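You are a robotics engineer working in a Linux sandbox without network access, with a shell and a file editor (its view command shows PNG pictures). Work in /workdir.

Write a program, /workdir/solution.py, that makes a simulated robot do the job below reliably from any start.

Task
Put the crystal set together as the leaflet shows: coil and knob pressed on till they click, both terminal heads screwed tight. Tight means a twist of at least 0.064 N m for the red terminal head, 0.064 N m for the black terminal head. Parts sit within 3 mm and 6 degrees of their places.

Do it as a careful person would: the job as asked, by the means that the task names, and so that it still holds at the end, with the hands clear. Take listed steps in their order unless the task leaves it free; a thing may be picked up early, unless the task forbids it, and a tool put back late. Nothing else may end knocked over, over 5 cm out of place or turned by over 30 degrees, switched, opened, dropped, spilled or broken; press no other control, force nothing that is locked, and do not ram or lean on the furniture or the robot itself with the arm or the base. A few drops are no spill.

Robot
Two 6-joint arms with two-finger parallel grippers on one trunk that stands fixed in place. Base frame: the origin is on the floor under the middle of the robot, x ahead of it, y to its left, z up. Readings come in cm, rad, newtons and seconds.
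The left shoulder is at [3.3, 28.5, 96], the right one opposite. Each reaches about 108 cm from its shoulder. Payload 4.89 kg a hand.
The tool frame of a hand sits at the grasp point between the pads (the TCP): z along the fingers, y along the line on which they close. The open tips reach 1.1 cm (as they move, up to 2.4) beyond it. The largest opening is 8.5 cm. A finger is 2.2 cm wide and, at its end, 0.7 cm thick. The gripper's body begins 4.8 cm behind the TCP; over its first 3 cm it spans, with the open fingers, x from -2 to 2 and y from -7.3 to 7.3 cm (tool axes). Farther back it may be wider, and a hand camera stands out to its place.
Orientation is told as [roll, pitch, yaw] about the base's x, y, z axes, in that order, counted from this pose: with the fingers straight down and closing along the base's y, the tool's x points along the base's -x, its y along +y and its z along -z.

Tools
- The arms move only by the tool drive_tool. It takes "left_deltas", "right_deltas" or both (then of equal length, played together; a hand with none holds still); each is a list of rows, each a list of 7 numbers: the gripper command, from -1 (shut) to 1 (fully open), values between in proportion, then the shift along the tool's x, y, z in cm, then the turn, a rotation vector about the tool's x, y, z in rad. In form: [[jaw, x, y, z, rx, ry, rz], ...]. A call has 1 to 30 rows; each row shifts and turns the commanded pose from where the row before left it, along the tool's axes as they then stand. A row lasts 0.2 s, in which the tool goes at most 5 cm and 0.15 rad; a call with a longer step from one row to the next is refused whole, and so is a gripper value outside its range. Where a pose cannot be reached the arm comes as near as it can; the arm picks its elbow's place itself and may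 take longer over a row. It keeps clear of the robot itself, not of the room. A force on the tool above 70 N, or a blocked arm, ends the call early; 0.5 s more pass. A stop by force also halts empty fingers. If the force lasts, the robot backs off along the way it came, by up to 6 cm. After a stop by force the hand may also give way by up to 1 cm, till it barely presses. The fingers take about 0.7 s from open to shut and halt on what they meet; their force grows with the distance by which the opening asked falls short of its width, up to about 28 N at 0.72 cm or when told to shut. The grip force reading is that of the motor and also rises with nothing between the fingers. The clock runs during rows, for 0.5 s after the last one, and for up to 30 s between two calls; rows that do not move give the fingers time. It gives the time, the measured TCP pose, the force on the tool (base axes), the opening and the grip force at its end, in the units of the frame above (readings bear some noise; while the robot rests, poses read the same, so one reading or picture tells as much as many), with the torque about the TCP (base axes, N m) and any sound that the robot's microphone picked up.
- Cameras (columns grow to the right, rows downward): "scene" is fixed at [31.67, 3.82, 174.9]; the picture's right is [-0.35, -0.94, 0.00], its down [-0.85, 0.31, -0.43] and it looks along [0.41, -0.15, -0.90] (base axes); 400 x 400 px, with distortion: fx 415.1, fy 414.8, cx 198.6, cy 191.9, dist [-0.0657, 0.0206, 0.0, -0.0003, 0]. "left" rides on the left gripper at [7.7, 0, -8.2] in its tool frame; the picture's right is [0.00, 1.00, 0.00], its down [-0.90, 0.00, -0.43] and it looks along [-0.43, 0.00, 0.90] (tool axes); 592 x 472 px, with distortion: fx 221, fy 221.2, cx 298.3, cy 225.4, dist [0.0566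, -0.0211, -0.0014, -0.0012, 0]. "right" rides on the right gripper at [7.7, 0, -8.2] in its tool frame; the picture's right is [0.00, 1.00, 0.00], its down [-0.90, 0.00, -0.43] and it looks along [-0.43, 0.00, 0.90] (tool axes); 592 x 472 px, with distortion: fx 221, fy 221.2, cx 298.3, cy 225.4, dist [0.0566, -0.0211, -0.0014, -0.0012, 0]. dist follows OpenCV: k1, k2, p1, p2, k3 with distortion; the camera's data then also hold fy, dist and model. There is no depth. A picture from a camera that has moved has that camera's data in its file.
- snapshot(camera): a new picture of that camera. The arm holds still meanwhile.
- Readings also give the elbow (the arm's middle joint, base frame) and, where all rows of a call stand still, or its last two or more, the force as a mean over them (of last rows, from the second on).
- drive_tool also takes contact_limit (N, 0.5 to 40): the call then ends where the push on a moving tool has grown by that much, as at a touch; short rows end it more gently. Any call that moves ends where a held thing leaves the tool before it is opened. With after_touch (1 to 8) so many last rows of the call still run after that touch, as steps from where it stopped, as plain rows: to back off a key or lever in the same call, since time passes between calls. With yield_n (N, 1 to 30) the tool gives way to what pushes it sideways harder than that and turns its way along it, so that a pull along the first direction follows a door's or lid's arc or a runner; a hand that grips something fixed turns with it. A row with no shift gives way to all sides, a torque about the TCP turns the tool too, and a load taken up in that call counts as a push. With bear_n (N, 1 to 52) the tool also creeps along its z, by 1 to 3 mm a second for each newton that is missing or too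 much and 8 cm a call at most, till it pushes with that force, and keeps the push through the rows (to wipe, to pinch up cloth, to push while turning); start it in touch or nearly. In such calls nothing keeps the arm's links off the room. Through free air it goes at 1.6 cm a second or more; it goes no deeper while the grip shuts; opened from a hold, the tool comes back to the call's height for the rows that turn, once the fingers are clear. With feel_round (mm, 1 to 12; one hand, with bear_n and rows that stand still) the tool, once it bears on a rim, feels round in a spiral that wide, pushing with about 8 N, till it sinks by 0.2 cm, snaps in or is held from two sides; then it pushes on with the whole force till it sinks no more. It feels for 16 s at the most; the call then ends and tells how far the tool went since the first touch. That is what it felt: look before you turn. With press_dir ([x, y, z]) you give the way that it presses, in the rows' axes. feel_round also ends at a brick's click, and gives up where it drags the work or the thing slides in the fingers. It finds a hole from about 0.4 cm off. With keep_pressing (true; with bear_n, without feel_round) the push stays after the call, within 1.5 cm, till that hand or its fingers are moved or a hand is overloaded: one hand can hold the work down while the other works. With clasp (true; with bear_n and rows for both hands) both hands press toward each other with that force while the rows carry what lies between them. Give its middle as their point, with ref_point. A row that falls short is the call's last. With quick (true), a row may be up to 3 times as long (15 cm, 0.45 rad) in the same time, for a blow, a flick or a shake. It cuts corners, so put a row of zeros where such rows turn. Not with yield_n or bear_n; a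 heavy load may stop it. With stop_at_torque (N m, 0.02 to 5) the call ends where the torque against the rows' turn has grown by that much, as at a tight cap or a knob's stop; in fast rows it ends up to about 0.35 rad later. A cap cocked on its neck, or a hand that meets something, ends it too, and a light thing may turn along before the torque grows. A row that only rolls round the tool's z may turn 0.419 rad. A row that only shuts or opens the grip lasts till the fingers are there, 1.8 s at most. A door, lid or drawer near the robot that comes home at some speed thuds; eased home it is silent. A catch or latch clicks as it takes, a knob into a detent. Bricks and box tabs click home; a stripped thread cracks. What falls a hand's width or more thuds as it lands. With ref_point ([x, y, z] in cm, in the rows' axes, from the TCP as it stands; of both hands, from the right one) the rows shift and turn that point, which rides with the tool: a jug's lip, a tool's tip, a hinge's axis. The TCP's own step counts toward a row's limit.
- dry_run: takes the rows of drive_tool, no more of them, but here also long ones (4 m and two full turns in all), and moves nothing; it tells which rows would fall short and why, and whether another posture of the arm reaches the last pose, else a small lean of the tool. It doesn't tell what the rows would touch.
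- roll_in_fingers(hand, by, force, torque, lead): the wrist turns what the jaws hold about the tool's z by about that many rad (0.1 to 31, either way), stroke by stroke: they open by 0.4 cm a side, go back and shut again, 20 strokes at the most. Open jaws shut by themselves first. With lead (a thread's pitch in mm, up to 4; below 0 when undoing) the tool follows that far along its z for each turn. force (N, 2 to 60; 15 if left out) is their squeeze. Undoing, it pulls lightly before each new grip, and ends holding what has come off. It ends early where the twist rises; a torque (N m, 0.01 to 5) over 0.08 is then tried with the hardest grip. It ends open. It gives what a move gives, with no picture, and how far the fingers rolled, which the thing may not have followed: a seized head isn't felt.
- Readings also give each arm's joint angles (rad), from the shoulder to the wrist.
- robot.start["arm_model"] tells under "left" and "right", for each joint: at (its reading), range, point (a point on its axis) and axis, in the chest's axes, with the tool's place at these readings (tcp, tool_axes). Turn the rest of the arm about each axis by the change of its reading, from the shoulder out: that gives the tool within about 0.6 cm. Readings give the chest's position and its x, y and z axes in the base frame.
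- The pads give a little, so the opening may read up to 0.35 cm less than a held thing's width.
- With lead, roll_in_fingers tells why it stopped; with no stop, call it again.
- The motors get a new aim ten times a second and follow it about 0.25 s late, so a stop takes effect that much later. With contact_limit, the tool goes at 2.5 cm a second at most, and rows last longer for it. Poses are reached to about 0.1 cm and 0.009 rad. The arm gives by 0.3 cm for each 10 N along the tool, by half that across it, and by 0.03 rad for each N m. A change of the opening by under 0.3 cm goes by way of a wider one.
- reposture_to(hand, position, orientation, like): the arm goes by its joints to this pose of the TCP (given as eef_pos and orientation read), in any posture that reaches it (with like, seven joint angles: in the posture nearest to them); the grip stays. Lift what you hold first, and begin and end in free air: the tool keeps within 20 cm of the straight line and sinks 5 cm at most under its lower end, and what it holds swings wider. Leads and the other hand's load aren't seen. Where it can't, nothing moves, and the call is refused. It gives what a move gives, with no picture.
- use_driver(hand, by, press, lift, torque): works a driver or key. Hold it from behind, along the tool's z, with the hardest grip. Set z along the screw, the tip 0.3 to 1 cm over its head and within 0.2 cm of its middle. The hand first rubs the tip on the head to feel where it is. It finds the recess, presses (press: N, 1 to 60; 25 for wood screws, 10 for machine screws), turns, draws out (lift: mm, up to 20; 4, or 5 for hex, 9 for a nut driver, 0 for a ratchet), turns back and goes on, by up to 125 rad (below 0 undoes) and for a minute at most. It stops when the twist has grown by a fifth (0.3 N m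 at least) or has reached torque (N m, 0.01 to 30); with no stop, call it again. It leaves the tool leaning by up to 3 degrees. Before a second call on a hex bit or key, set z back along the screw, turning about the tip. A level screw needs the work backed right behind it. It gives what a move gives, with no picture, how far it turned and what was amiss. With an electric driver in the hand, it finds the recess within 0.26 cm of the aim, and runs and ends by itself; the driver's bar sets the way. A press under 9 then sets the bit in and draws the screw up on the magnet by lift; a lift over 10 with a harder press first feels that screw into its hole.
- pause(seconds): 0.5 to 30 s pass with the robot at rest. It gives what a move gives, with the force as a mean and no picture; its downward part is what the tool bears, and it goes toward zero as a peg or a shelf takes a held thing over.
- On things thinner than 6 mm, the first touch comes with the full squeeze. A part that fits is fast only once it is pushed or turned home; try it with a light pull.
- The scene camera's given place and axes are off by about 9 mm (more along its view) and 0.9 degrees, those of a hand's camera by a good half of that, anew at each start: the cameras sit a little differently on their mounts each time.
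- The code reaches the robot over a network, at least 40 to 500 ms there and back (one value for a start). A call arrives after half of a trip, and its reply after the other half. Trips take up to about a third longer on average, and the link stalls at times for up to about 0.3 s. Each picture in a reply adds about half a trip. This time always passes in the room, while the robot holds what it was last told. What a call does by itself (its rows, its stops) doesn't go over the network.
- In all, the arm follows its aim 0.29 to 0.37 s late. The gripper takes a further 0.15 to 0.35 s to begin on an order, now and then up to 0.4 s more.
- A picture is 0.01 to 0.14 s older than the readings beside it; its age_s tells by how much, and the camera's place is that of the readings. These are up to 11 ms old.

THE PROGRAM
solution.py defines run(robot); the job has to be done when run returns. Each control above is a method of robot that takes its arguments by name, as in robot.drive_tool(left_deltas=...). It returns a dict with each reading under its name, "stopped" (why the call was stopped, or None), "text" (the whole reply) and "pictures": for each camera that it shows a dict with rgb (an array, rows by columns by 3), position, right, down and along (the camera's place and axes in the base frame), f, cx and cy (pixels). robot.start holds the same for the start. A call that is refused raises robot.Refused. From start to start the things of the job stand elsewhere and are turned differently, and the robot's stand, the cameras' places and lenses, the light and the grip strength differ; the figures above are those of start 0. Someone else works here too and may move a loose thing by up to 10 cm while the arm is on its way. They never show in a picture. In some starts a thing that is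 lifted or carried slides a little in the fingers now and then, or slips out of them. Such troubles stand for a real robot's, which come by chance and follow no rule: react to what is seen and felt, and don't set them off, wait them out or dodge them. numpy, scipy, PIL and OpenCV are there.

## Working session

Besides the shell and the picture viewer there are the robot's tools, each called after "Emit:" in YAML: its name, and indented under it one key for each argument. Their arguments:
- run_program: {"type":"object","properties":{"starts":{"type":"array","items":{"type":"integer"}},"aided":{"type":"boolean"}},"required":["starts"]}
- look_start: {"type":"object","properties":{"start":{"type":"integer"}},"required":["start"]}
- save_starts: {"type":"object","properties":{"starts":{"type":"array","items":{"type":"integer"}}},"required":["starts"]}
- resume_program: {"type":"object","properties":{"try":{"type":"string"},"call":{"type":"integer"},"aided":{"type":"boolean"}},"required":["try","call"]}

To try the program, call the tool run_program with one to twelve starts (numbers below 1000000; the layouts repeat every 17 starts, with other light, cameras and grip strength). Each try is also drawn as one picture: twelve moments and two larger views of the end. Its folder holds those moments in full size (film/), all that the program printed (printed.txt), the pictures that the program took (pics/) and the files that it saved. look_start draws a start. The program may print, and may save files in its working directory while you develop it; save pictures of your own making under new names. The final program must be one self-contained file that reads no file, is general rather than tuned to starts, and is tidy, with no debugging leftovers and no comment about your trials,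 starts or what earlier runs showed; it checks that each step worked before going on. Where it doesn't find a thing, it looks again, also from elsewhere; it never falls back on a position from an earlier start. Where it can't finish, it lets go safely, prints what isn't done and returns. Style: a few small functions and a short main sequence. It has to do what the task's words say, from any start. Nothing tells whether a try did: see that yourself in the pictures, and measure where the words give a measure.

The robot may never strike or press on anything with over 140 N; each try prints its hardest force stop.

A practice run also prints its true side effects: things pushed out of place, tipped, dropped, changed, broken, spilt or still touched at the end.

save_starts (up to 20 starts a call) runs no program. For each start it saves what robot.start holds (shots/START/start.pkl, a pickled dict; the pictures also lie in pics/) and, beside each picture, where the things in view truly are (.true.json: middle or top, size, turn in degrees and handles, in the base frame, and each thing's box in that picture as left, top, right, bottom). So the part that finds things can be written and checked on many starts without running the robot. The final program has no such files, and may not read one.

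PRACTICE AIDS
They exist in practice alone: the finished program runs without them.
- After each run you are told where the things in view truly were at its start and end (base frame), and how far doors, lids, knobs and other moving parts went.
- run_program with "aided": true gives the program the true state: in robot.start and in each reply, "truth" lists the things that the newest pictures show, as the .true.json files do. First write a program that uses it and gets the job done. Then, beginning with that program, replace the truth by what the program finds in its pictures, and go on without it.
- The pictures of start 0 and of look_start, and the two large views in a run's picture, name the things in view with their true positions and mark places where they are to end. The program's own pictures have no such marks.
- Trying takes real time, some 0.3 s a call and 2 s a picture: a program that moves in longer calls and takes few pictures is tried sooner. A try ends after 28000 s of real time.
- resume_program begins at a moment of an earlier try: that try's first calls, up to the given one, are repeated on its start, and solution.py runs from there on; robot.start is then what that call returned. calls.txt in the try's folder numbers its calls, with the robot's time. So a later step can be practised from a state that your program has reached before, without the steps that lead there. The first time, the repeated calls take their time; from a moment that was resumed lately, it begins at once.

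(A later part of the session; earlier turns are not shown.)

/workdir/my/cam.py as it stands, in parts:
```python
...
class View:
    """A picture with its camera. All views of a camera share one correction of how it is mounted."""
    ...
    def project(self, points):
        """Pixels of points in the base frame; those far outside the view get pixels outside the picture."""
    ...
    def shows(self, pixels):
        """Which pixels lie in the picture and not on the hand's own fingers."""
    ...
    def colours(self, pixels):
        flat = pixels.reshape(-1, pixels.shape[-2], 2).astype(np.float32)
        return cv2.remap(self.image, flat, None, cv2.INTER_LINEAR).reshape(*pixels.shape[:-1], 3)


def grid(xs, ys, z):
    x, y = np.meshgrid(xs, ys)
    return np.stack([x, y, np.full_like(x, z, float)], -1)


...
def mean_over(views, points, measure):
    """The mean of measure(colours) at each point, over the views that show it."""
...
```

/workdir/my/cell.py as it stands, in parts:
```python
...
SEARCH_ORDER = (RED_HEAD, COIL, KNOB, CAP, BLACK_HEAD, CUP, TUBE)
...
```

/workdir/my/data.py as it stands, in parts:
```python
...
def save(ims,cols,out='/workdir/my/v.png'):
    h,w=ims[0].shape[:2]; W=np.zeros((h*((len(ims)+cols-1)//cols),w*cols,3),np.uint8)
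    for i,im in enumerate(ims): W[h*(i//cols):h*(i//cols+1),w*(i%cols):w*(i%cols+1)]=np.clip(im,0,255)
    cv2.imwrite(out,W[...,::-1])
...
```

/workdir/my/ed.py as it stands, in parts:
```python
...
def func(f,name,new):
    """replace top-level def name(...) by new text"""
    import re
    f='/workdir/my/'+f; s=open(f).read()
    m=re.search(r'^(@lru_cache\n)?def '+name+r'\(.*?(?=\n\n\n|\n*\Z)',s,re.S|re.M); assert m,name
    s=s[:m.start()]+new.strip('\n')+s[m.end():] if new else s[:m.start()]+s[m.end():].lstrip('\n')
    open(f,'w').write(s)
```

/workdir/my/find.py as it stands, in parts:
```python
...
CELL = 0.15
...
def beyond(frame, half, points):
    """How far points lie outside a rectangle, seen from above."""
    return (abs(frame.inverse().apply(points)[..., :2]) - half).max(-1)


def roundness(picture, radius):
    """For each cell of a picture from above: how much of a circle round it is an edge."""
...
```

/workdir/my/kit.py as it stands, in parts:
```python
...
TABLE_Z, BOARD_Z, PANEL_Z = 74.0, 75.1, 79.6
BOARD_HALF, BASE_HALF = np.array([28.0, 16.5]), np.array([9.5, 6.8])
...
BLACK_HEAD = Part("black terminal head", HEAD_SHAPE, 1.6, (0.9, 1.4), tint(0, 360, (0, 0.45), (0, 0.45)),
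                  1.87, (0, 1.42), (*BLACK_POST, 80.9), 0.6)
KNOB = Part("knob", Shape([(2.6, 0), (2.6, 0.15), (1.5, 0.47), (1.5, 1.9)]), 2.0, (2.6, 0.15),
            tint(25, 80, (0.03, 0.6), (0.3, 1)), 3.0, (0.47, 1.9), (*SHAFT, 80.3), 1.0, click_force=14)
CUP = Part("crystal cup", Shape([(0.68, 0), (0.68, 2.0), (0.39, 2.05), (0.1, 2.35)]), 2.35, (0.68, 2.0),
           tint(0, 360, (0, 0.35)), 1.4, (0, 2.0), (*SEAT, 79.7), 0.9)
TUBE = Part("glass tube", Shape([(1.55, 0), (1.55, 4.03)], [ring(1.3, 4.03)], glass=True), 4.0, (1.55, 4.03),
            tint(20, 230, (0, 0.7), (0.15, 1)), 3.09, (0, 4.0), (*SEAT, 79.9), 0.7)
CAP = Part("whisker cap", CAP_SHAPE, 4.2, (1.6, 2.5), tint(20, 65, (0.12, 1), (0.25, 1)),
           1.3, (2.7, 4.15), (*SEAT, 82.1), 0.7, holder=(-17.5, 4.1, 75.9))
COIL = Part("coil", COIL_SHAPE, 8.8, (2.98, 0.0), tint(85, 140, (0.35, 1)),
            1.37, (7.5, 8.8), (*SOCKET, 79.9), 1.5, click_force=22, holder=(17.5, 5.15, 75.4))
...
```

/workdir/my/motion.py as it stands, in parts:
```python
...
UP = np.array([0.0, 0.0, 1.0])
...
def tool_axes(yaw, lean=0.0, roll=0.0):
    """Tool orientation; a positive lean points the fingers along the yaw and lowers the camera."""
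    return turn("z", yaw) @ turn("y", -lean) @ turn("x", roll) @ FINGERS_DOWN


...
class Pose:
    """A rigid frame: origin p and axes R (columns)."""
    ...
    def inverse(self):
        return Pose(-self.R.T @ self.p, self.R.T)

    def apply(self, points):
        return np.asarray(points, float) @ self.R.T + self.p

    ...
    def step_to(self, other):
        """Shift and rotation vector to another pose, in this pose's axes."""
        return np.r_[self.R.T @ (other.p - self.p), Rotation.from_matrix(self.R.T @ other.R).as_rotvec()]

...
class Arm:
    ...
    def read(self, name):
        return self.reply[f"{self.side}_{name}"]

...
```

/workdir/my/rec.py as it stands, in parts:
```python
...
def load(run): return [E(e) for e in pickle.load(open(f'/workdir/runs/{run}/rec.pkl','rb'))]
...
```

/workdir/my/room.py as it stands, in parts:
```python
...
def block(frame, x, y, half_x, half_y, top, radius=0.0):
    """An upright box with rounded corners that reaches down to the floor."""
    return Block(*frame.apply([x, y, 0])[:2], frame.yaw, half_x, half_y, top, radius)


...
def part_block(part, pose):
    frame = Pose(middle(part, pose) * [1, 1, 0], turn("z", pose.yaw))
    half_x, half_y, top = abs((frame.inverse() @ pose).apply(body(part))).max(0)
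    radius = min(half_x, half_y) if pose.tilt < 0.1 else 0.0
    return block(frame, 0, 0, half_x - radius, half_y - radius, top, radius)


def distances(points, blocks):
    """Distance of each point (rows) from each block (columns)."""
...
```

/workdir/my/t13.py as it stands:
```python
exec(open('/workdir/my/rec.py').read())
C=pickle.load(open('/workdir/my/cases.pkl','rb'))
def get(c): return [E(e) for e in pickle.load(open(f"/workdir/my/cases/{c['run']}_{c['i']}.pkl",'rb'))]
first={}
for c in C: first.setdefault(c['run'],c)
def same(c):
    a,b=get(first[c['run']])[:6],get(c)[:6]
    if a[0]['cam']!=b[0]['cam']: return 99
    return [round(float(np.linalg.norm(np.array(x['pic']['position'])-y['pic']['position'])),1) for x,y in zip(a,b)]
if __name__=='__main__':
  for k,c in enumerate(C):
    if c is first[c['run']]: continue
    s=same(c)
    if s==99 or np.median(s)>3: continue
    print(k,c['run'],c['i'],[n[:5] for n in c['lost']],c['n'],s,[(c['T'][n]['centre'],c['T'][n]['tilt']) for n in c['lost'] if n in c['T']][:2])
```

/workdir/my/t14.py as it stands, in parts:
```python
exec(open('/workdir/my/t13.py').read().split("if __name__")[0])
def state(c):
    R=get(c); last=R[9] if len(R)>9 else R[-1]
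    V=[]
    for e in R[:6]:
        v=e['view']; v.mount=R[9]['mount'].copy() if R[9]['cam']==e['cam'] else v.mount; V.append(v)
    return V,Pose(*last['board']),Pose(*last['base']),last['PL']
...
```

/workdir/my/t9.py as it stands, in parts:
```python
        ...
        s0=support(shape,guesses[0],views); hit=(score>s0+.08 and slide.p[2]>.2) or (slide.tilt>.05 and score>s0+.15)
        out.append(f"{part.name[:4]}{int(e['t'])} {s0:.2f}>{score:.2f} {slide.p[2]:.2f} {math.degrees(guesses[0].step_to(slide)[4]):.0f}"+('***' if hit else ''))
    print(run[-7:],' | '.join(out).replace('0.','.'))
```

View /workdir/my/v.png

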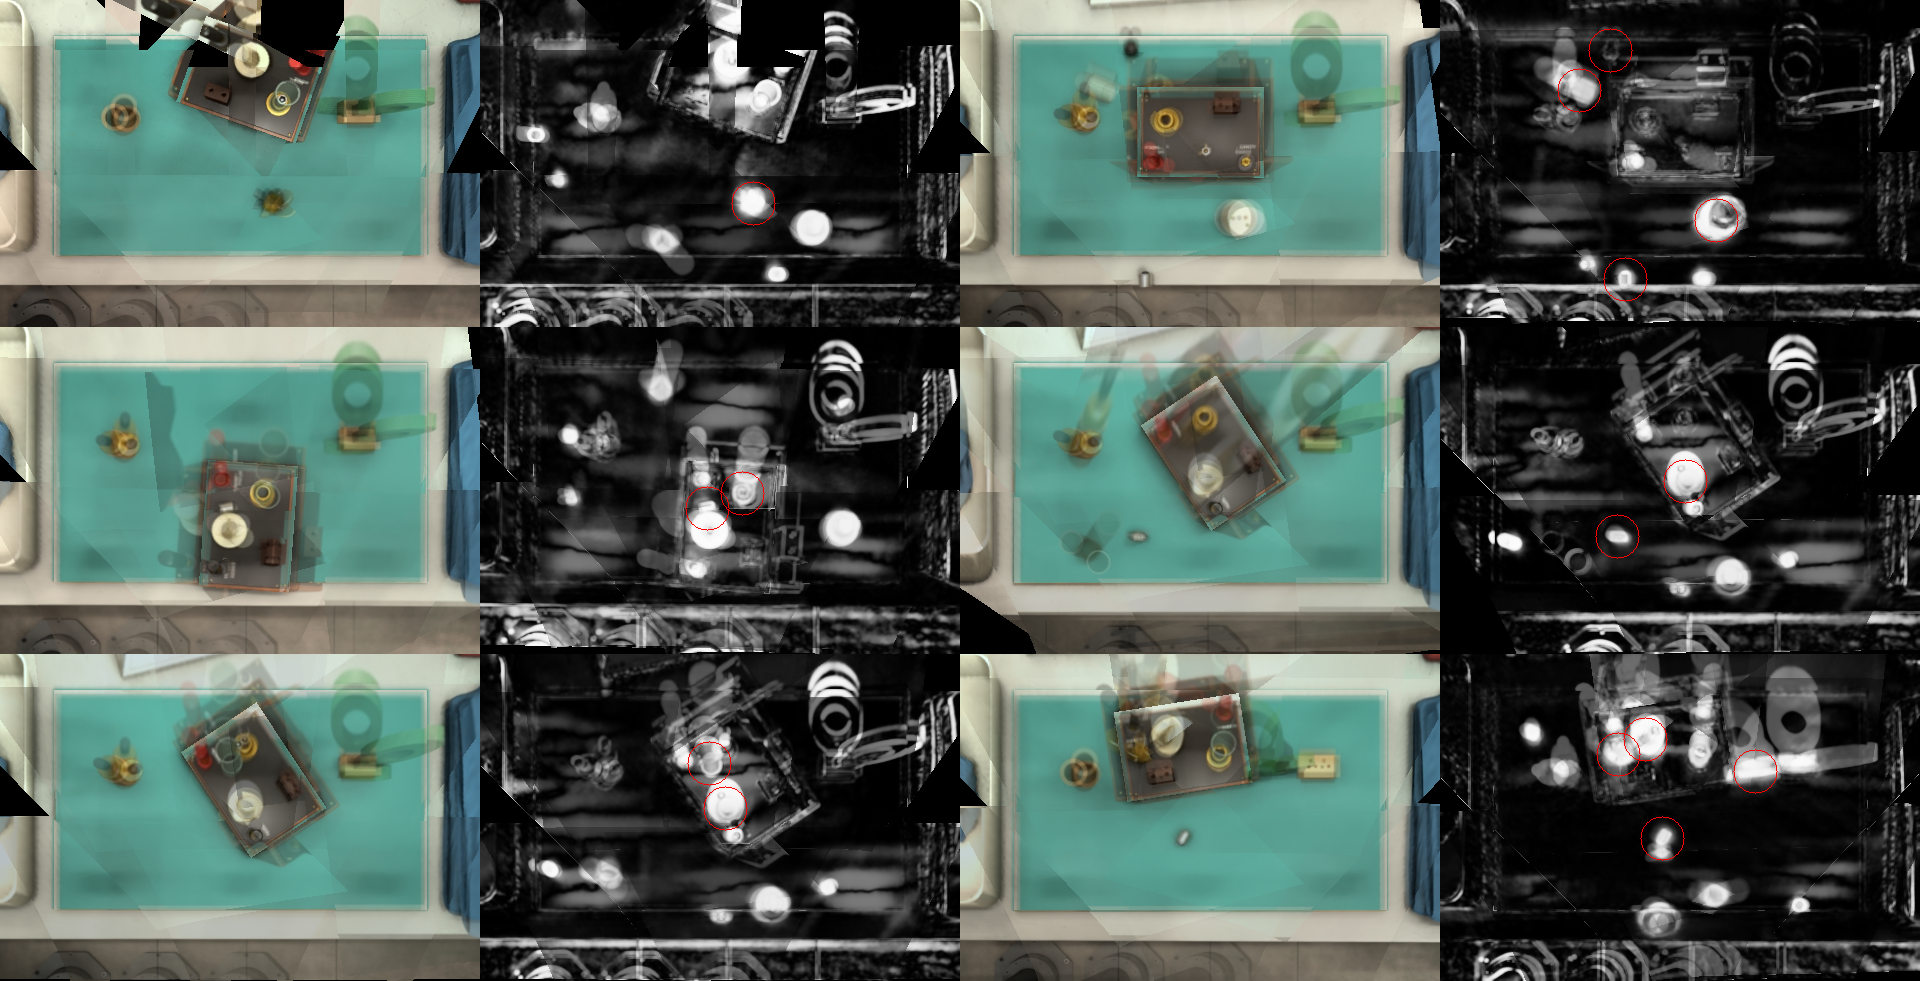

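```bash
cd /workdir; cat > my/t15.py <<'E'
exec(open('/workdir/my/rec.py').read())
import glob
for d in sorted(glob.glob('/workdir/shots/*/start.pkl'))[:14]:
    s=pickle.load(open(d,'rb')); out=[]
    for h in('left','right'):
        v=View(s['pictures'][h],np.zeros(6),8.5); r,p,y=s[h+'_orientation']
        out.append(Pose(s[h+'_eef_pos'],tool_axes(y,-p,r)).step_to(v.tool).round(3))
    print(d.split('/')[-2],*out)
E
python3 my/t15.py; for r in 019_start78 019_start65 019_start70 019_start73 020_start95; do echo $r; grep -m8 "travel<look<survey" runs/$r/log.txt | cut -c1-120; done
```

```text
0 [-0.043 -0.04   0.097 -0.    -0.    -0.001] [-0.035  0.051  0.035 -0.    -0.001 -0.001]
1 [-0.081  0.014  0.119  0.    -0.001  0.002] [ 0.026 -0.034  0.037 -0.    -0.002  0.002]
10 [-0.044 -0.015  0.125  0.002  0.001 -0.002] [ 0.015  0.035  0.055  0.003  0.001 -0.002]
1000 [ 0.03  -0.073  0.13   0.001 -0.    -0.   ] [-0.06  -0.008  0.04  -0.    -0.     0.   ]
1001 [-0.027  0.072  0.093  0.001 -0.001  0.   ] [ 0.043  0.016  0.034  0.001 -0.001  0.001]
11 [-0.078 -0.019  0.143 -0.001 -0.002 -0.   ] [ 0.022  0.09   0.023 -0.001 -0.    -0.   ]
12 [-0.063 -0.015  0.127  0.001 -0.    -0.   ] [-0.055  0.034  0.065  0.001 -0.001 -0.   ]
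13 [ 0.028  0.034  0.118  0.001 -0.     0.001] [-0.022 -0.05   0.068  0.001 -0.     0.001]
14 [-0.064 -0.017  0.106  0.001 -0.001 -0.001] [-0.017  0.023  0.054  0.    -0.001 -0.001]
15 [-0.04   0.029  0.101 -0.001 -0.001  0.002] [ 0.018 -0.039  0.039 -0.001 -0.001  0.002]
16 [ 0.04   0.024  0.11  -0.    -0.001  0.001] [-0.027 -0.065  0.044 -0.001 -0.002  0.002]
17 [-0.102  0.007  0.128  0.    -0.    -0.   ] [ 0.04  -0.     0.04   0.001 -0.     0.   ]
18 [-0.094 -0.025  0.136  0.001 -0.001 -0.   ] [-0.014  0.041  0.016  0.001 -0.001  0.001]
2 [-0.091  0.046  0.21   0.001 -0.001 -0.001] [ 0.038  0.026  0.029  0.001 -0.001 -0.001]
019_start78
  11.0 #4 r travel<look<survey 7  [38.08 -61.93 91.73] [0.00 0.00 0.00] F [0.0 -0.5 0.3] T [0.03 -0.01 0.01] gap 8.53 0.
  14.1 #6 r travel<look<survey 6  [38.30 -44.44 91.84] [0.00 0.00 0.00] F [0.6 -0.2 -0.3] T [0.01 -0.04 0.04] gap 8.53 0
  17.2 #8 r travel<look<survey 6  [38.16 -26.05 91.56] [-0.00 0.00 0.00] F [0.7 0.6 -0.7] T [0.01 0.01 0.02] gap 8.53 0.
  20.7 #10 r travel<look<survey 8  [57.38 -25.88 91.80] [0.00 0.01 -0.80] F [0.3 -0.2 -0.1] T [-0.03 0.03 0.04] gap 8.53
  24.3 #12 r travel<look<survey 8  [57.08 -43.87 92.02] [0.00 -0.01 0.00] F [-0.2 1.0 0.2] T [-0.01 0.01 0.01] gap 8.53 
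  27.8 #14 r travel<look<survey 8  [57.22 -61.81 91.81] [0.00 -0.00 0.81] F [0.1 0.3 -0.3] T [-0.02 0.02 -0.04] gap 8.53
  93.2 #30 r travel<look<survey 13  [38.09 -63.54 91.88] [0.00 0.00 -0.69] F [-0.2 0.1 -1.4] T [-0.01 0.00 0.01] gap 4.3
  96.4 #32 r travel<look<survey 6  [37.82 -45.71 91.77] [-0.00 0.00 -0.69] F [0.2 0.2 0.0] T [0.01 0.01 0.01] gap 4.32 0
019_start65
  11.9 #4 r travel<look<survey 18  [86.26 -15.56 91.66] [0.00 0.00 0.74] F [0.7 0.3 0.1] T [-0.02 0.00 0.08] gap 8.52 0.
  14.2 #6 r travel<look<survey 6  [74.13 -2.38 91.91] [-0.00 -0.00 0.74] F [0.1 -0.8 -0.1] T [0.02 0.02 0.01] gap 8.52 0
  16.6 #8 r travel<look<survey 6  [61.92 11.08 91.76] [-0.00 -0.00 0.74] F [0.6 -1.0 0.5] T [0.01 -0.02 0.01] gap 8.52 0
  19.4 #10 r travel<look<survey 8  [71.04 23.95 91.19] [0.00 -0.30 -0.06] F [-0.2 0.3 -0.5] T [0.04 -0.02 0.01] gap 8.52
  22.2 #12 r travel<look<survey 8  [84.37 7.18 91.17] [0.00 -0.30 0.74] F [-0.9 -0.8 0.6] T [0.01 0.03 0.01] gap 8.52 0.
  24.8 #14 r travel<look<survey 7  [97.28 -9.75 90.22] [0.00 -0.45 1.23] F [0.5 0.1 -0.4] T [0.00 0.01 0.00] gap 8.52 0.
019_start70
  13.2 #4 r travel<look<survey 16  [77.86 -17.41 91.80] [0.00 0.00 0.77] F [-0.1 0.1 0.7] T [0.05 -0.01 -0.02] gap 8.51 
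  16.2 #6 r travel<look<survey 6  [65.33 -4.51 91.79] [-0.00 0.00 0.77] F [-0.5 0.6 -0.2] T [-0.03 0.01 0.00] gap 8.51 0
  19.2 #8 r travel<look<survey 6  [52.73 8.40 91.82] [-0.00 0.00 0.77] F [-0.1 -0.5 -0.6] T [0.01 0.02 -0.01] gap 8.51 0
  22.6 #10 r travel<look<survey 8  [66.40 21.42 91.88] [-0.00 0.00 -0.03] F [0.2 0.6 0.5] T [-0.01 0.01 0.04] gap 8.51 0
  26.0 #12 r travel<look<survey 8  [78.96 8.68 91.85] [0.00 0.00 0.77] F [0.5 -0.5 -0.8] T [0.03 0.04 0.00] gap 8.51 0.1
  29.3 #14 r travel<look<survey 8  [91.34 -9.01 91.16] [0.00 -0.30 1.57] F [0.7 -0.6 0.6] T [-0.03 0.00 0.01] gap 8.51 0
019_start73
  12.8 #4 r travel<look<survey 19  [90.05 -16.47 91.98] [-0.00 0.00 0.78] F [-0.5 -0.4 -0.5] T [0.02 0.00 -0.04] gap 8.5
  15.4 #6 r travel<look<survey 6  [77.25 -3.26 91.67] [-0.00 0.00 0.78] F [-0.1 -0.2 0.3] T [0.00 0.03 -0.02] gap 8.52 0
  18.0 #8 r travel<look<survey 6  [64.61 9.00 92.04] [-0.00 0.00 0.78] F [-0.3 0.2 0.5] T [0.01 -0.03 0.01] gap 8.52 0.0
  21.1 #10 r travel<look<survey 8  [73.68 22.64 90.86] [0.00 -0.30 -0.02] F [-0.1 0.2 1.1] T [-0.02 0.01 0.01] gap 8.52 
  24.2 #12 r travel<look<survey 8  [87.50 6.06 91.18] [-0.00 -0.30 0.77] F [-0.5 0.7 0.6] T [0.01 -0.02 -0.02] gap 8.52 
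  26.9 #14 r travel<look<survey 6  [98.93 -8.90 90.39] [-0.00 -0.45 0.98] F [0.0 0.4 0.7] T [0.04 0.00 -0.02] gap 8.52 0
 434.2 #184 l travel<look<survey 8  [82.51 -16.23 90.59] [0.01 -0.45 0.08] F [0.7 0.3 -0.3] T [0.01 0.00 0.00] gap 4.3 0
 436.6 #186 l travel<look<survey 5  [77.20 -2.58 91.67] [-0.00 -0.00 0.08] F [0.3 -0.6 -0.7] T [0.00 -0.01 0.00] gap 4.3
020_start95
```

```bash
cd /workdir/my; cat ed.py; mkdir -p bak1; cp motion.py cam.py edges.py kit.py find.py room.py plan.py cell.py job.py bak1/; python3 - <<'E'
exec(open('/workdir/my/ed.py').read())
func('find.py','likely_spots','''def search_area(board, base):
    """Points on and round the board, and which of them lie over the base, over the board and over the table."""
    points = board.apply(grid(np.arange(-35, 35, CELL), np.arange(-25, 22, CELL), 0))
    on_base, on_board = beyond(base, BASE_HALF, points) < 0, beyond(board, BOARD_HALF, points) < 0
    return points, (on_base, on_board & ~on_base, ~on_board & ~on_base)


def likeness_map(part, views, board, base):
    """How much each point of the search area looks like the part standing there."""
    points, (on_base, on_board, on_table) = search_area(board, base)
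    radius, height = part.rim[0], part.rim[1] + part.shape.frame.p[2]

    def likeness(picture):
        share = cv2.blur(part.colour(picture).astype(np.float32), (int(1.4 * radius / CELL),) * 2)
        return 2 * share if part is COIL else share * roundness(picture, radius)

    floors = ((PANEL_Z, 0.5 * on_base), (part.holder[2] if part.holder else BOARD_Z, on_board), (TABLE_Z, on_table))
    heat = sum(region * mean_over(views, points + UP * (floor + height), likeness) for floor, region in floors)
    return cv2.GaussianBlur(heat, (0, 0), 1)


def contrast(one, other):
    return cv2.blur(np.linalg.norm(np.log((one + 30) / (other + 30)), axis=-1), (3, 3))


def novelty_map(part, views, board, base, earlier_views, earlier_base):
    """How plainly each point shows something, best in the part's colour, that earlier views from the same places did not."""
    points, regions = search_area(board, base)
    points = points + UP * (np.select(regions, (PANEL_Z, BOARD_Z, TABLE_Z)) + 0.8)[..., None]
    with_base = beyond(base, BASE_HALF, points)[..., None] < 2
    earlier_points = np.where(with_base, (earlier_base @ base.inverse()).apply(points), points)
    total, count = 0.0, 0
    for view, earlier in zip(views, earlier_views):
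        pixels, earlier_pixels = view.project(points), earlier.project(earlier_points)
        picture, seen = view.colours(pixels), view.shows(pixels) & earlier.shows(earlier_pixels)
        backdrop = cv2.medianBlur(picture.astype(np.uint8), 61).astype(np.float32)
        change = np.minimum(contrast(picture, earlier.colours(earlier_pixels)), contrast(picture, backdrop))
        total, count = total + seen * change ** 2 / (change ** 2 + 0.2 ** 2) * (0.5 + 0.5 * part.colour(picture)), count + seen
    return total / np.maximum(count, 2)


def peaks(heat):
    """Flat indices of the highest local peaks of a map."""
    found = np.flatnonzero(heat == ndimage.maximum_filter(heat, 15))
    return found[np.argsort(-heat.flat[found])][:12]
''')
E
cat > t16.py <<'E'
exec(open('/workdir/my/t14.py').read().split("if __name__")[0])
ims=[]
for k,c in enumerate(C):
    if len(sys.argv)>1 and str(k) not in sys.argv[1:]: continue
    if c is first[c['run']]: continue
    s=same(c)
    if s==99 or np.median(s)>3: continue
    V0,B0,b0,_=state(first[c['run']]); V,B,b,PL=state(c)
    for v in V0: v.mount=V[0].mount
    ok=[i for i in range(6) if s[i]<4]
    part=P[c['lost'][-1]]; t=c['T'][part.name]
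    pts,_=search_area(B,b); flat=pts.reshape(-1,3)
    t0=time.time()
    nov=novelty_map(part,[V[i] for i in ok],B,b,[V0[i] for i in ok],b0); t1=time.time()
    taken=[part_block(p,q) for p,q in PL.items() if p is not part]
    for n in c['lost'][:-1]:
        u=c['T'][n]; taken.append(block(Pose(u['centre']),0,0,0,0,90,P[n].rim[0]+.3))
    free=(distances(flat,taken).min(1)>0.2).reshape(nov.shape)
    nov=cv2.GaussianBlur(nov*free,(0,0),0.5*part.rim[0]/CELL)
    lk=likeness_map(part,V,B,b)*free
    heat=lk+nov
    print(k,c['run'],part.name[:6],'tilt',t['tilt'],'z',t['centre'][2],f'{t1-t0:.1f}s',' '.join(f"({np.linalg.norm(flat[i][:2]-t['centre'][:2]):.1f}: {lk.flat[i]:.2f}+{nov.flat[i]:.2f})" for i in peaks(heat)[:5]),flush=True)
    m=np.dstack([lk*400,nov*300,nov*300]).clip(0,255).astype(np.uint8).copy()
    q=B.inverse().apply(t['centre']); cv2.circle(m,(int((q[0]+35)/CELL),int((q[1]+25)/CELL)),22,(255,255,0),1); m=m[::-1].copy(); cv2.putText(m,f'{k} {part.name}',(5,15),0,.5,(255,255,255)); ims.append(m)
save(ims[:24],4)
E
python3 t16.py
```

```text
def sub(f,a,b):
    f='/workdir/my/'+f; s=open(f).read(); assert s.count(a)==1,(f,a,s.count(a)); open(f,'w').write(s.replace(a,b))
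def func(f,name,new):
    """replace top-level def name(...) by new text"""
    import re
    f='/workdir/my/'+f; s=open(f).read()
    m=re.search(r'^(@lru_cache\n)?def '+name+r'\(.*?(?=\n\n\n|\n*\Z)',s,re.S|re.M); assert m,name
    s=s[:m.start()]+new.strip('\n')+s[m.end():] if new else s[:m.start()]+s[m.end():].lstrip('\n')
    open(f,'w').write(s)Traceback (most recent call last):
  File "/workdir/my/t16.py", line 1, in <module>
    exec(open('/workdir/my/t14.py').read().split("if __name__")[0])
    ~~~~^^^^^^^^^^^^^^^^^^^^^^^^^^^^^^^^^^^^^^^^^^^^^^^^^^^^^^^^^^^
  File "<string>", line 1
    exec(open('/workdir/my/t13.py').read().split("
                                                 ^
SyntaxError: unterminated string literal (detected at line 1)
```

```bash
cd /workdir/my; sed -i '1s/.*/exec(open("\/workdir\/my\/t14.py").read().rsplit("if __name"+"__",1)[0])/' t16.py; python3 t16.py
```

```text
9 018_start53 black  tilt 0 z 75.9 0.4s (44.0: 0.40+0.53) (0.1: 0.85+0.07) (52.1: 0.43+0.45) (45.5: 0.45+0.42) (54.8: 0.49+0.35)
14 018_start55 whiske tilt 57 z 76.6 0.5s (27.9: 0.70+0.60) (25.8: 0.41+0.55) (11.2: 0.26+0.68) (0.4: 0.18+0.68) (37.0: 0.59+0.11)
15 018_start55 coil tilt 0 z 79.8 0.3s (1.0: 1.18+0.23) (21.1: 0.00+0.34) (35.5: 0.00+0.29) (10.5: 0.00+0.20) (26.0: 0.00+0.20)
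21 018_start60 black  tilt 0 z 75.9 0.3s (56.5: 0.49+0.40) (47.5: 0.38+0.40) (0.2: 0.66+0.11) (56.2: 0.57+0.19) (34.7: 0.45+0.20)
25 018_start61 knob tilt 16 z 75.7 0.4s (0.3: 0.51+0.06) (47.9: 0.46+0.05) (34.7: 0.44+0.05) (29.2: 0.45+0.04) (20.8: 0.43+0.03)
29 018_start62 knob tilt 0 z 76.1 0.3s (46.0: 0.31+0.23) (0.3: 0.39+0.13) (57.2: 0.49+0.03) (15.0: 0.45+0.06) (39.8: 0.31+0.19)
33 018_start63 red te tilt 90 z 76.1 0.4s (0.2: 0.85+0.93) (10.8: 0.16+0.30) (12.0: 0.00+0.42) (51.0: 0.34+0.00) (23.1: 0.00+0.23)
40 019_start67 black  tilt 0 z 75.9 0.4s (52.1: 0.69+0.28) (25.3: 0.39+0.52) (27.1: 0.38+0.49) (33.5: 0.42+0.45) (30.9: 0.39+0.46)
42 019_start67 glass  tilt 0 z 77.1 0.4s (0.1: 0.89+0.08) (14.2: 0.46+0.41) (27.3: 0.43+0.41) (28.8: 0.42+0.40) (20.7: 0.50+0.31)
61 020_start80 black  tilt 0 z 75.9 0.4s (0.0: 0.93+0.10) (42.4: 0.39+0.50) (36.0: 0.35+0.55) (39.3: 0.52+0.37) (38.2: 0.25+0.60)
65 020_start80 knob tilt 180 z 76.1 0.4s (8.2: 0.39+0.46) (0.2: 0.22+0.46) (19.4: 0.43+0.21) (23.8: 0.40+0.15) (22.4: 0.47+0.07)
66 020_start80 crysta tilt 89 z 74.7 0.3s (0.3: 0.60+0.78) (11.8: 0.41+0.75) (4.1: 0.48+0.65) (17.8: 0.40+0.69) (7.6: 0.38+0.67)
70 020_start80 glass  tilt 90 z 76.7 0.3s (0.4: 0.37+0.77) (33.6: 0.26+0.75) (30.4: 0.46+0.44) (31.7: 0.55+0.34) (34.9: 0.37+0.46)
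75 020_start87 black  tilt 0 z 75.9 0.3s (0.2: 0.61+0.59) (45.7: 0.41+0.68) (47.0: 0.39+0.65) (36.4: 0.52+0.52) (38.0: 0.43+0.53)
78 020_start87 crysta tilt 90 z 80.4 0.5s (0.2: 0.28+0.85) (20.7: 0.37+0.76) (19.9: 0.41+0.68) (22.3: 0.44+0.57) (15.8: 0.32+0.66)
82 020_start87 glass  tilt 0 z 81.9 0.5s (0.2: 0.44+0.64) (25.6: 0.34+0.58) (4.7: 0.42+0.48) (27.4: 0.39+0.43) (37.6: 0.49+0.32)
86 020_start88 knob tilt 22 z 81.6 0.4s (0.5: 0.20+0.59) (36.7: 0.64+0.00) (18.9: 0.28+0.27) (22.1: 0.27+0.16) (34.8: 0.41+0.00)
90 020_start88 crysta tilt 90 z 75.8 0.3s (0.2: 0.35+0.84) (12.0: 0.21+0.73) (36.3: 0.59+0.26) (17.1: 0.38+0.47) (13.9: 0.54+0.30)
93 020_start88 glass  tilt 4 z 81.8 0.3s (0.2: 0.45+0.46) (19.7: 0.43+0.40) (28.0: 0.65+0.17) (6.7: 0.43+0.37) (16.0: 0.46+0.30)
112 020_start95 black  tilt 0 z 75.9 0.4s (0.1: 0.69+0.78) (27.5: 0.40+0.43) (29.3: 0.42+0.38) (21.3: 0.40+0.37) (40.2: 0.60+0.14)
115 020_start95 knob tilt 21 z 81.6 0.4s (0.6: 0.32+0.73) (27.9: 0.39+0.42) (6.2: 0.31+0.38) (32.6: 0.37+0.16) (33.4: 0.36+0.16)
117 020_start95 crysta tilt 90 z 75.8 0.4s (0.2: 0.33+0.86) (20.8: 0.43+0.65) (11.5: 0.27+0.69) (37.6: 0.69+0.22) (17.6: 0.19+0.69)
121 020_start95 whiske tilt 45 z 81.2 0.4s (0.2: 0.26+0.72) (8.5: 0.34+0.54) (44.5: 0.38+0.29) (26.2: 0.59+0.04) (30.4: 0.56+0.07)
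125 020_start95 coil tilt 40 z 79.1 0.4s (1.4: 1.15+0.43) (29.2: 0.00+0.26) (20.9: 0.00+0.24) (27.0: 0.00+0.22) (13.6: 0.00+0.18)
```

View /workdir/my/v.png

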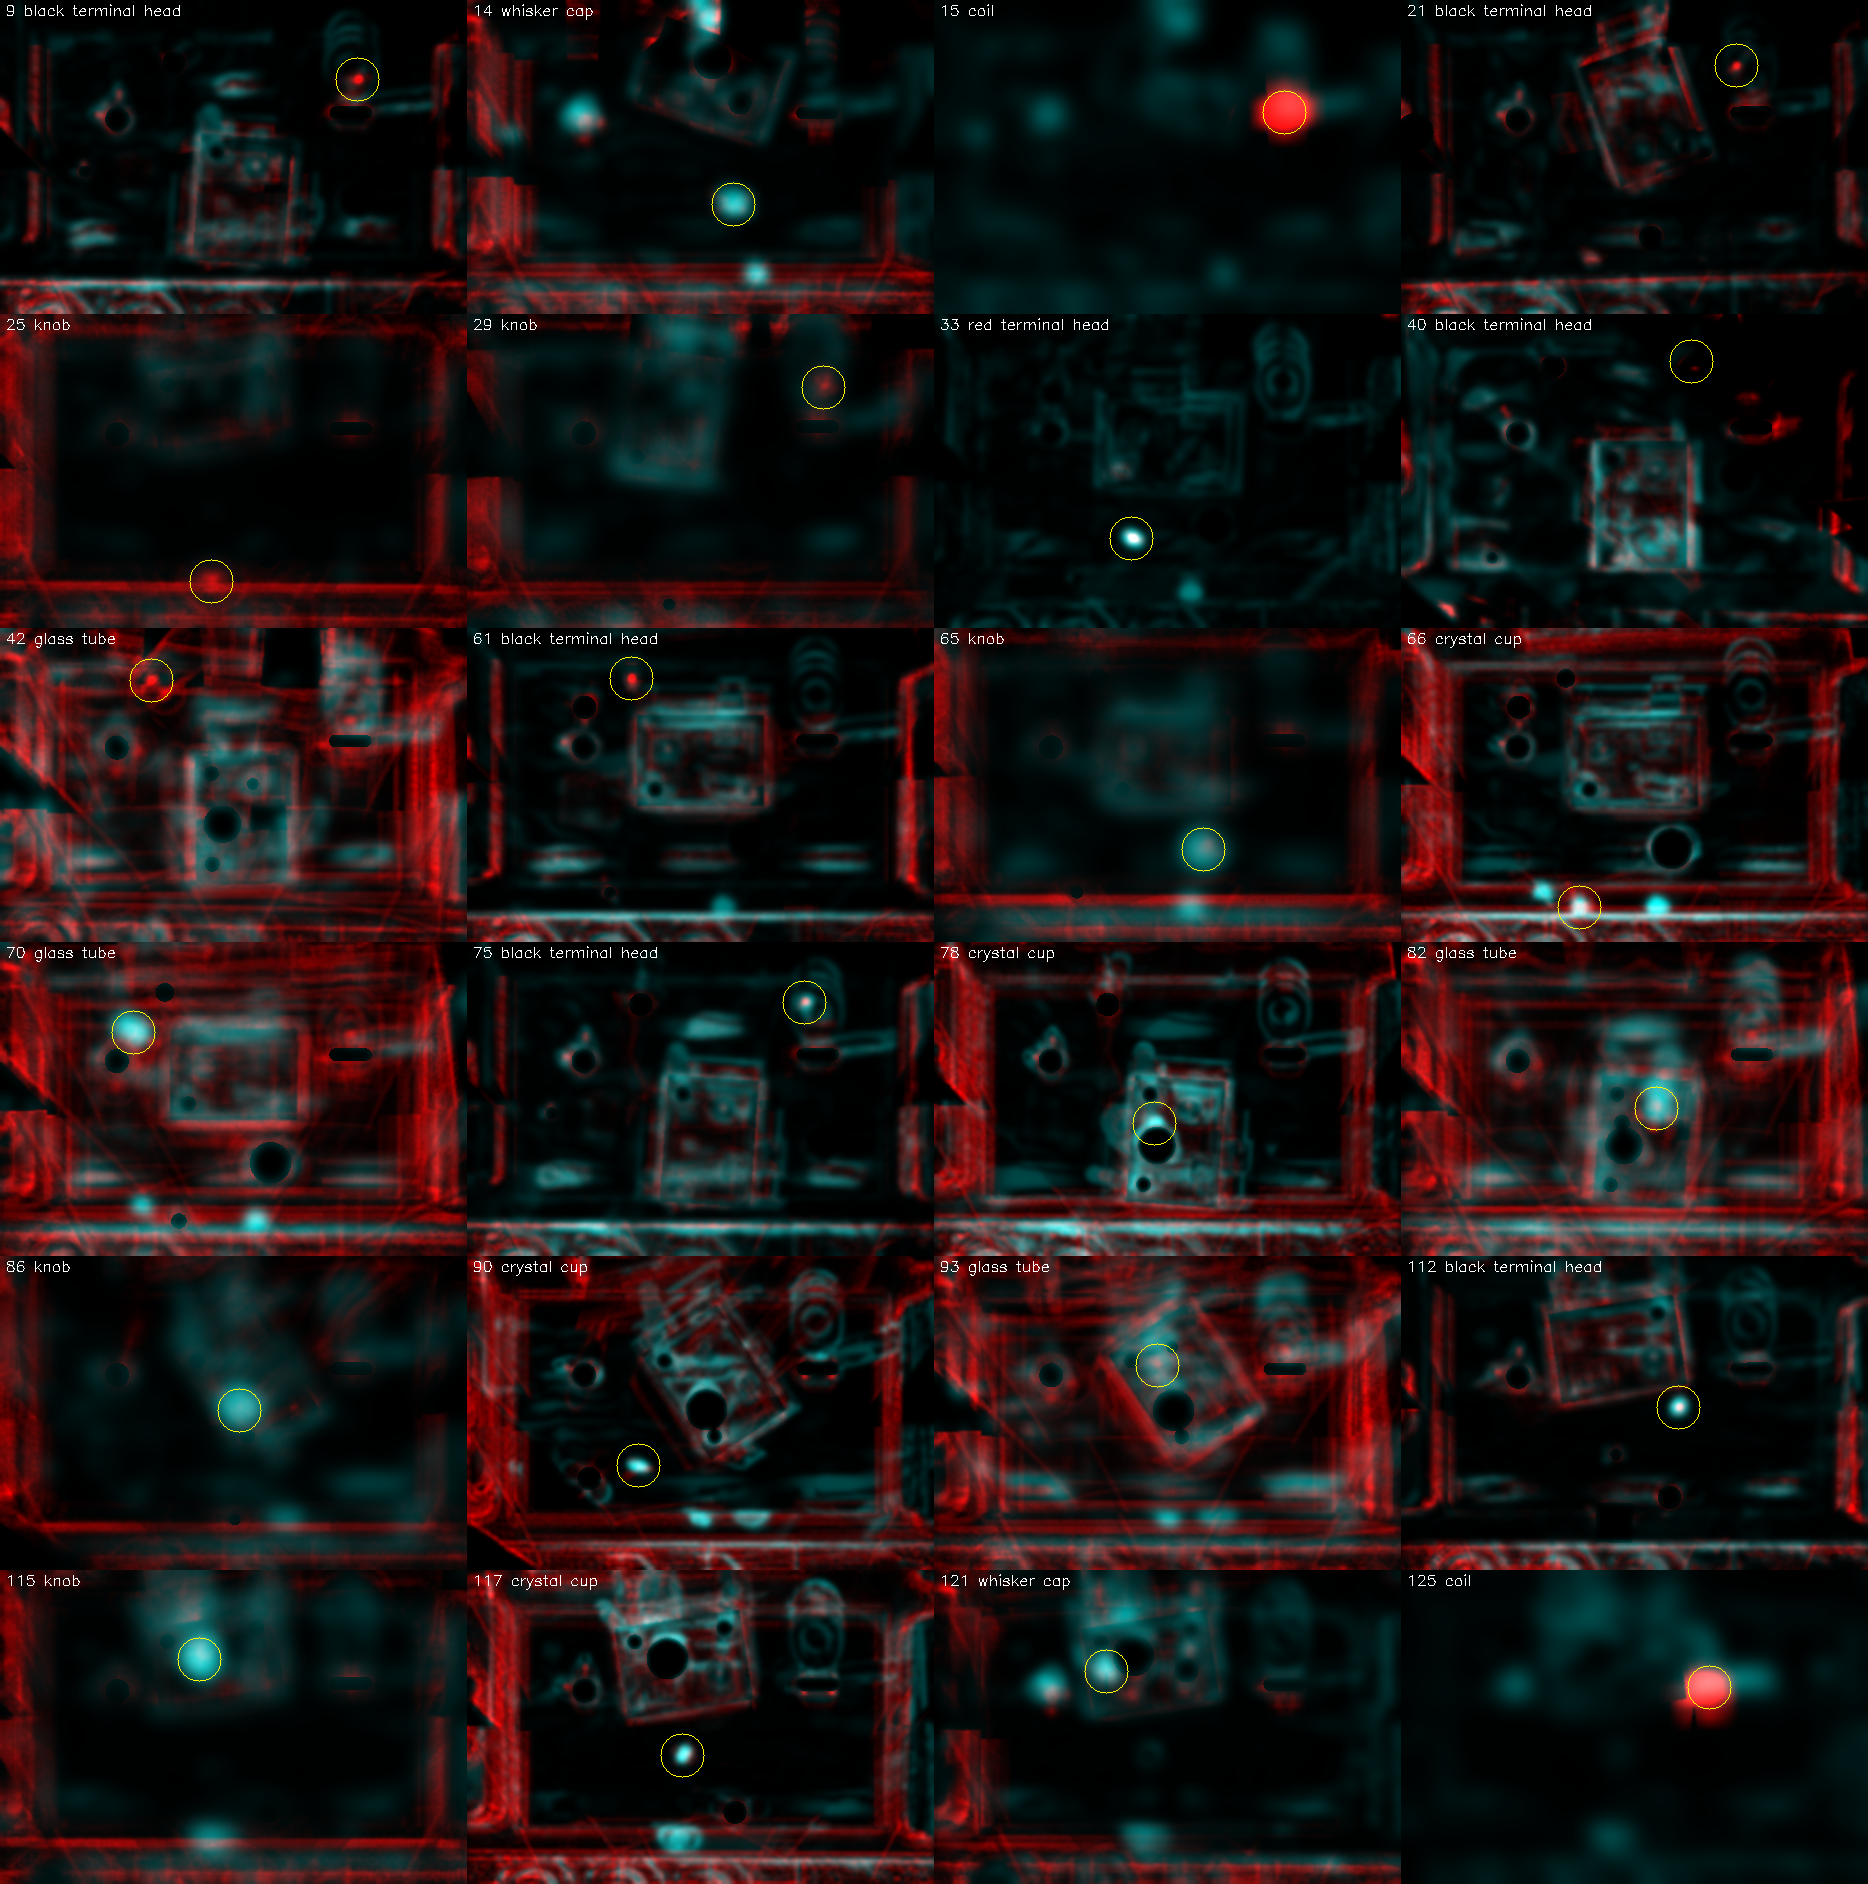

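```bash
cd /workdir/my; python3 - <<'E'
exec(open('/workdir/my/ed.py').read())
func('find.py','roundness','''def roundness(picture, radius):
    """For each cell of a picture from above: how much of a circle round it is an edge, less what straight edges explain."""
    picture = np.log(picture + 30)
    dx, dy = (cv2.Sobel(picture, cv2.CV_32F, *order) / 8 for order in ((1, 0), (0, 1)))
    xx, xy, yy = (dx * dx).sum(2), (dx * dy).sum(2), (dy * dy).sum(2)
    total = one_sided = 0.0
    for angle in np.arange(8) * np.pi / 8:
        energy = ((xx - yy) * math.cos(2 * angle) + 2 * xy * math.sin(2 * angle)).clip(0)
        edge = cv2.dilate(energy / (energy + 0.04 ** 2), np.ones((2, 2)))
        shift = np.round(radius / CELL * np.array([math.sin(angle), math.cos(angle)])).astype(int)
        both_sides = np.roll(edge, shift, (0, 1)) + np.roll(edge, -shift, (0, 1))
        total, one_sided = total + both_sides, one_sided + both_sides * np.complex64(np.exp(2j * angle))
    return (total - HARM * abs(one_sided)) / 16
''')
E
cat > t17.py <<'E'
exec(open("/workdir/my/t14.py").read().rsplit("if __name"+"__",1)[0])
import collections
for run,c in first.items():
    V,B,b,_=state(c); pts,_=search_area(B,b); flat=pts.reshape(-1,3); T=c['T']; s=run[-7:]+' '
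    for part in (BLACK_HEAD,KNOB,CUP,TUBE,CAP):
        t=T[part.name]
        order=SEARCH_ORDER[:SEARCH_ORDER.index(part)]
        taken=[block(Pose(T[p.name]['centre']),0,0,0,0,90,p.rim[0]) for p in order]
        free=(distances(flat,taken).min(1)>0.5)
        s+=f' {part.name[:4]}'
        for HARM in (0,1):
            lk=likeness_map(part,V,B,b); pk=[i for i in peaks(lk) if free[i]]
            d=np.array([np.linalg.norm(flat[i][:2]-t['centre'][:2]) for i in pk]); h=lk.flat[pk]
            s+=f" {h[d<1.5].max() if (d<1.5).any() else 0:.2f}/{h[d>=1.5].max():.2f}"
    print(s,flush=True)
E
time python3 t17.py
```

```text
start51  blac 0.69/0.73 0.68/0.57 knob 0.90/0.55 0.83/0.42 crys 0.95/0.68 0.94/0.63 glas 0.91/0.73 0.87/0.66 whis 0.64/0.62 0.59/0.49
start52  blac 0.00/0.74 0.00/0.60 knob 0.56/0.52 0.53/0.35 crys 0.58/0.63 0.54/0.50 glas 0.00/0.71 0.46/0.56 whis 0.00/0.60 0.00/0.45
start53  blac 0.85/0.70 0.80/0.55 knob 0.92/0.42 0.88/0.32 crys 0.94/0.66 0.93/0.56 glas 0.88/0.72 0.85/0.57 whis 0.63/0.53 0.60/0.38
start54  blac 0.95/0.65 0.94/0.51 knob 0.71/0.54 0.66/0.36 crys 0.94/0.65 0.91/0.48 glas 0.93/0.74 0.91/0.60 whis 0.70/0.57 0.65/0.45
start55  blac 0.56/0.59 0.54/0.46 knob 0.92/0.55 0.87/0.35 crys 0.95/0.65 0.93/0.55 glas 0.91/0.72 0.88/0.58 whis 0.70/0.61 0.65/0.49
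start57  blac 0.87/0.52 0.81/0.40 knob 0.77/0.50 0.70/0.35 crys 0.84/0.63 0.79/0.46 glas 0.67/0.74 0.53/0.59 whis 0.74/0.58 0.68/0.43
start58  blac 0.91/0.69 0.87/0.53 knob 0.77/0.53 0.75/0.36 crys 0.94/0.63 0.92/0.45 glas 0.64/0.71 0.59/0.57 whis 0.75/0.56 0.71/0.42
start60  blac 0.67/0.72 0.63/0.61 knob 0.45/0.41 0.41/0.37 crys 0.69/0.68 0.61/0.58 glas 0.78/0.76 0.74/0.62 whis 0.60/0.44 0.56/0.33
start61  blac 0.79/0.62 0.75/0.46 knob 0.60/0.48 0.50/0.34 crys 0.90/0.71 0.87/0.60 glas 0.81/0.73 0.77/0.59 whis 0.71/0.63 0.65/0.52
start62  blac 0.94/0.73 0.92/0.57 knob 0.59/0.45 0.53/0.40 crys 0.93/0.73 0.89/0.68 glas 0.90/0.75 0.88/0.59 whis 0.69/0.58 0.65/0.47
start63  blac 0.91/0.51 0.87/0.37 knob 0.60/0.50 0.55/0.35 crys 0.91/0.59 0.88/0.52 glas 0.83/0.71 0.80/0.57 whis 0.68/0.54 0.62/0.41
start64  blac 0.70/0.69 0.67/0.53 knob 0.43/0.38 0.41/0.34 crys 0.94/0.65 0.92/0.46 glas 0.88/0.73 0.86/0.58 whis 0.56/0.51 0.52/0.39
start65  blac 0.78/0.57 0.73/0.49 knob 0.85/0.48 0.77/0.37 crys 0.94/0.67 0.93/0.53 glas 0.89/0.77 0.86/0.62 whis 0.65/0.60 0.61/0.42
start66  blac 0.87/0.54 0.83/0.44 knob 0.69/0.52 0.59/0.43 crys 0.94/0.63 0.92/0.48 glas 0.84/0.70 0.80/0.58 whis 0.73/0.60 0.68/0.50
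start67  blac 0.89/0.69 0.84/0.57 knob 0.81/0.51 0.75/0.38 crys 0.97/0.69 0.95/0.54 glas 0.85/0.73 0.80/0.59 whis 0.66/0.52 0.64/0.43
start68  blac 0.68/0.64 0.67/0.47 knob 0.95/0.46 0.93/0.38 crys 0.95/0.63 0.93/0.53 glas 0.86/0.74 0.81/0.59 whis 0.70/0.56 0.66/0.45
start69  blac 0.75/0.68 0.71/0.53 knob 0.00/0.54 0.00/0.38 crys 0.93/0.60 0.90/0.46 glas 0.87/0.74 0.83/0.59 whis 0.57/0.58 0.52/0.45
start70  blac 0.89/0.70 0.86/0.58 knob 0.71/0.41 0.64/0.30 crys 0.94/0.69 0.92/0.60 glas 0.90/0.77 0.88/0.64 whis 0.53/0.48 0.49/0.41
start72  blac 0.59/0.65 0.53/0.52 knob 0.55/0.41 0.51/0.35 crys 0.94/0.65 0.93/0.50 glas 0.78/0.74 0.74/0.59 whis 0.58/0.53 0.55/0.41
start73  blac 0.58/0.58 0.54/0.45 knob 0.50/0.49 0.43/0.39 crys 0.52/0.63 0.48/0.50 glas 0.63/0.73 0.56/0.63 whis 0.61/0.59 0.56/0.45
start75  blac 0.86/0.68 0.81/0.51 knob 0.91/0.48 0.87/0.37 crys 0.94/0.64 0.93/0.52 glas 0.87/0.71 0.84/0.55 whis 0.73/0.57 0.69/0.43
start77  blac 0.64/0.57 0.61/0.46 knob 0.72/0.49 0.67/0.42 crys 0.66/0.64 0.58/0.52 glas 0.80/0.75 0.77/0.60 whis 0.71/0.53 0.68/0.45
start78  blac 0.64/0.68 0.61/0.52 knob 0.54/0.46 0.46/0.40 crys 0.92/0.79 0.91/0.74 glas 0.86/0.78 0.81/0.64 whis 0.68/0.61 0.65/0.48
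start79  blac 0.86/0.78 0.83/0.65 knob 0.57/0.48 0.50/0.31 crys 0.90/0.69 0.85/0.62 glas 0.89/0.72 0.87/0.56 whis 0.72/0.53 0.69/0.45
start80  blac 0.93/0.67 0.90/0.49 knob 0.71/0.48 0.63/0.38 crys 0.84/0.62 0.79/0.53 glas 0.88/0.71 0.84/0.57 whis 0.56/0.58 0.51/0.44
start87  blac 0.84/0.65 0.78/0.49 knob 0.73/0.48 0.70/0.39 crys 0.95/0.63 0.94/0.54 glas 0.85/0.72 0.82/0.58 whis 0.65/0.56 0.62/0.41
start88  blac 0.95/0.61 0.92/0.46 knob 0.44/0.51 0.41/0.40 crys 0.92/0.61 0.89/0.51 glas 0.91/0.73 0.88/0.59 whis 0.75/0.56 0.70/0.45
start91  blac 0.88/0.75 0.85/0.66 knob 0.87/0.53 0.80/0.37 crys 0.82/0.67 0.76/0.57 glas 0.00/0.74 0.00/0.60 whis 0.51/0.57 0.47/0.47
start95  blac 0.82/0.65 0.79/0.49 knob 0.45/0.45 0.39/0.35 crys 0.93/0.63 0.91/0.55 glas 0.91/0.76 0.89/0.61 whis 0.72/0.58 0.67/0.44
real	4m33.867s
user	4m35.427s
sys	0m7.823s
```

```bash
cd /workdir/my; sed -i 's/HARM \* //' find.py; cat > t18.py <<'E'
exec(open("/workdir/my/t14.py").read().rsplit("if __name"+"__",1)[0])
ims=[]
for run,part in (('018_start52',CAP),('018_start52',BLACK_HEAD),('019_start69',KNOB),('020_start91',TUBE),('018_start57',TUBE),('019_start78',CUP)):
    c=first[run]
    V,B,b,_=state(c); pts,_=search_area(B,b); flat=pts.reshape(-1,3); T=c['T']; t=T[part.name]
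    lk=likeness_map(part,V,B,b)
    im=np.dstack([mean_over(V,pts+UP*76,lambda x:x[...,i]) for i in range(3)]).astype(np.uint8).copy()
    m=np.dstack([lk*300]*3).clip(0,255).astype(np.uint8).copy()
    q=B.inverse().apply(t['centre'])
    for x in(im,m): cv2.circle(x,(int((q[0]+35)/CELL),int((q[1]+25)/CELL)),22,(255,255,0),1)
    ims+=[im[::-1],m[::-1]]
    print(run,c['i'],t['centre'],t['tilt'],B.p,B.yaw)
save(ims,4)
E
time python3 t18.py
```

```text
018_start52 1 [71.8, 23.7, 78.0] 0 [81.26155354  8.43784613  0.        ] -0.7864671333789072
018_start52 1 [81.2, 3.5, 75.9] 0 [81.26155354  8.43784613  0.        ] -0.7864671333789072
019_start69 1 [78.4, -11.7, 76.1] 0 [81.25977598  8.3117089   0.        ] -0.7851401488558692
020_start91 1 [76.4, 1.3, 77.1] 0 [77.73134499  4.99462079  0.        ] -0.7919496790785177
018_start57 1 [76.4, 1.3, 77.1] 0 [77.65832331  4.86167835  0.        ] -0.7880189107133716
019_start78 1 [40.9, -42.6, 76.3] 0 [ 48.65177813 -45.39353903   0.        ] -1.5648935500197232
real	0m8.670s
user	0m8.883s
sys	0m0.310s
```

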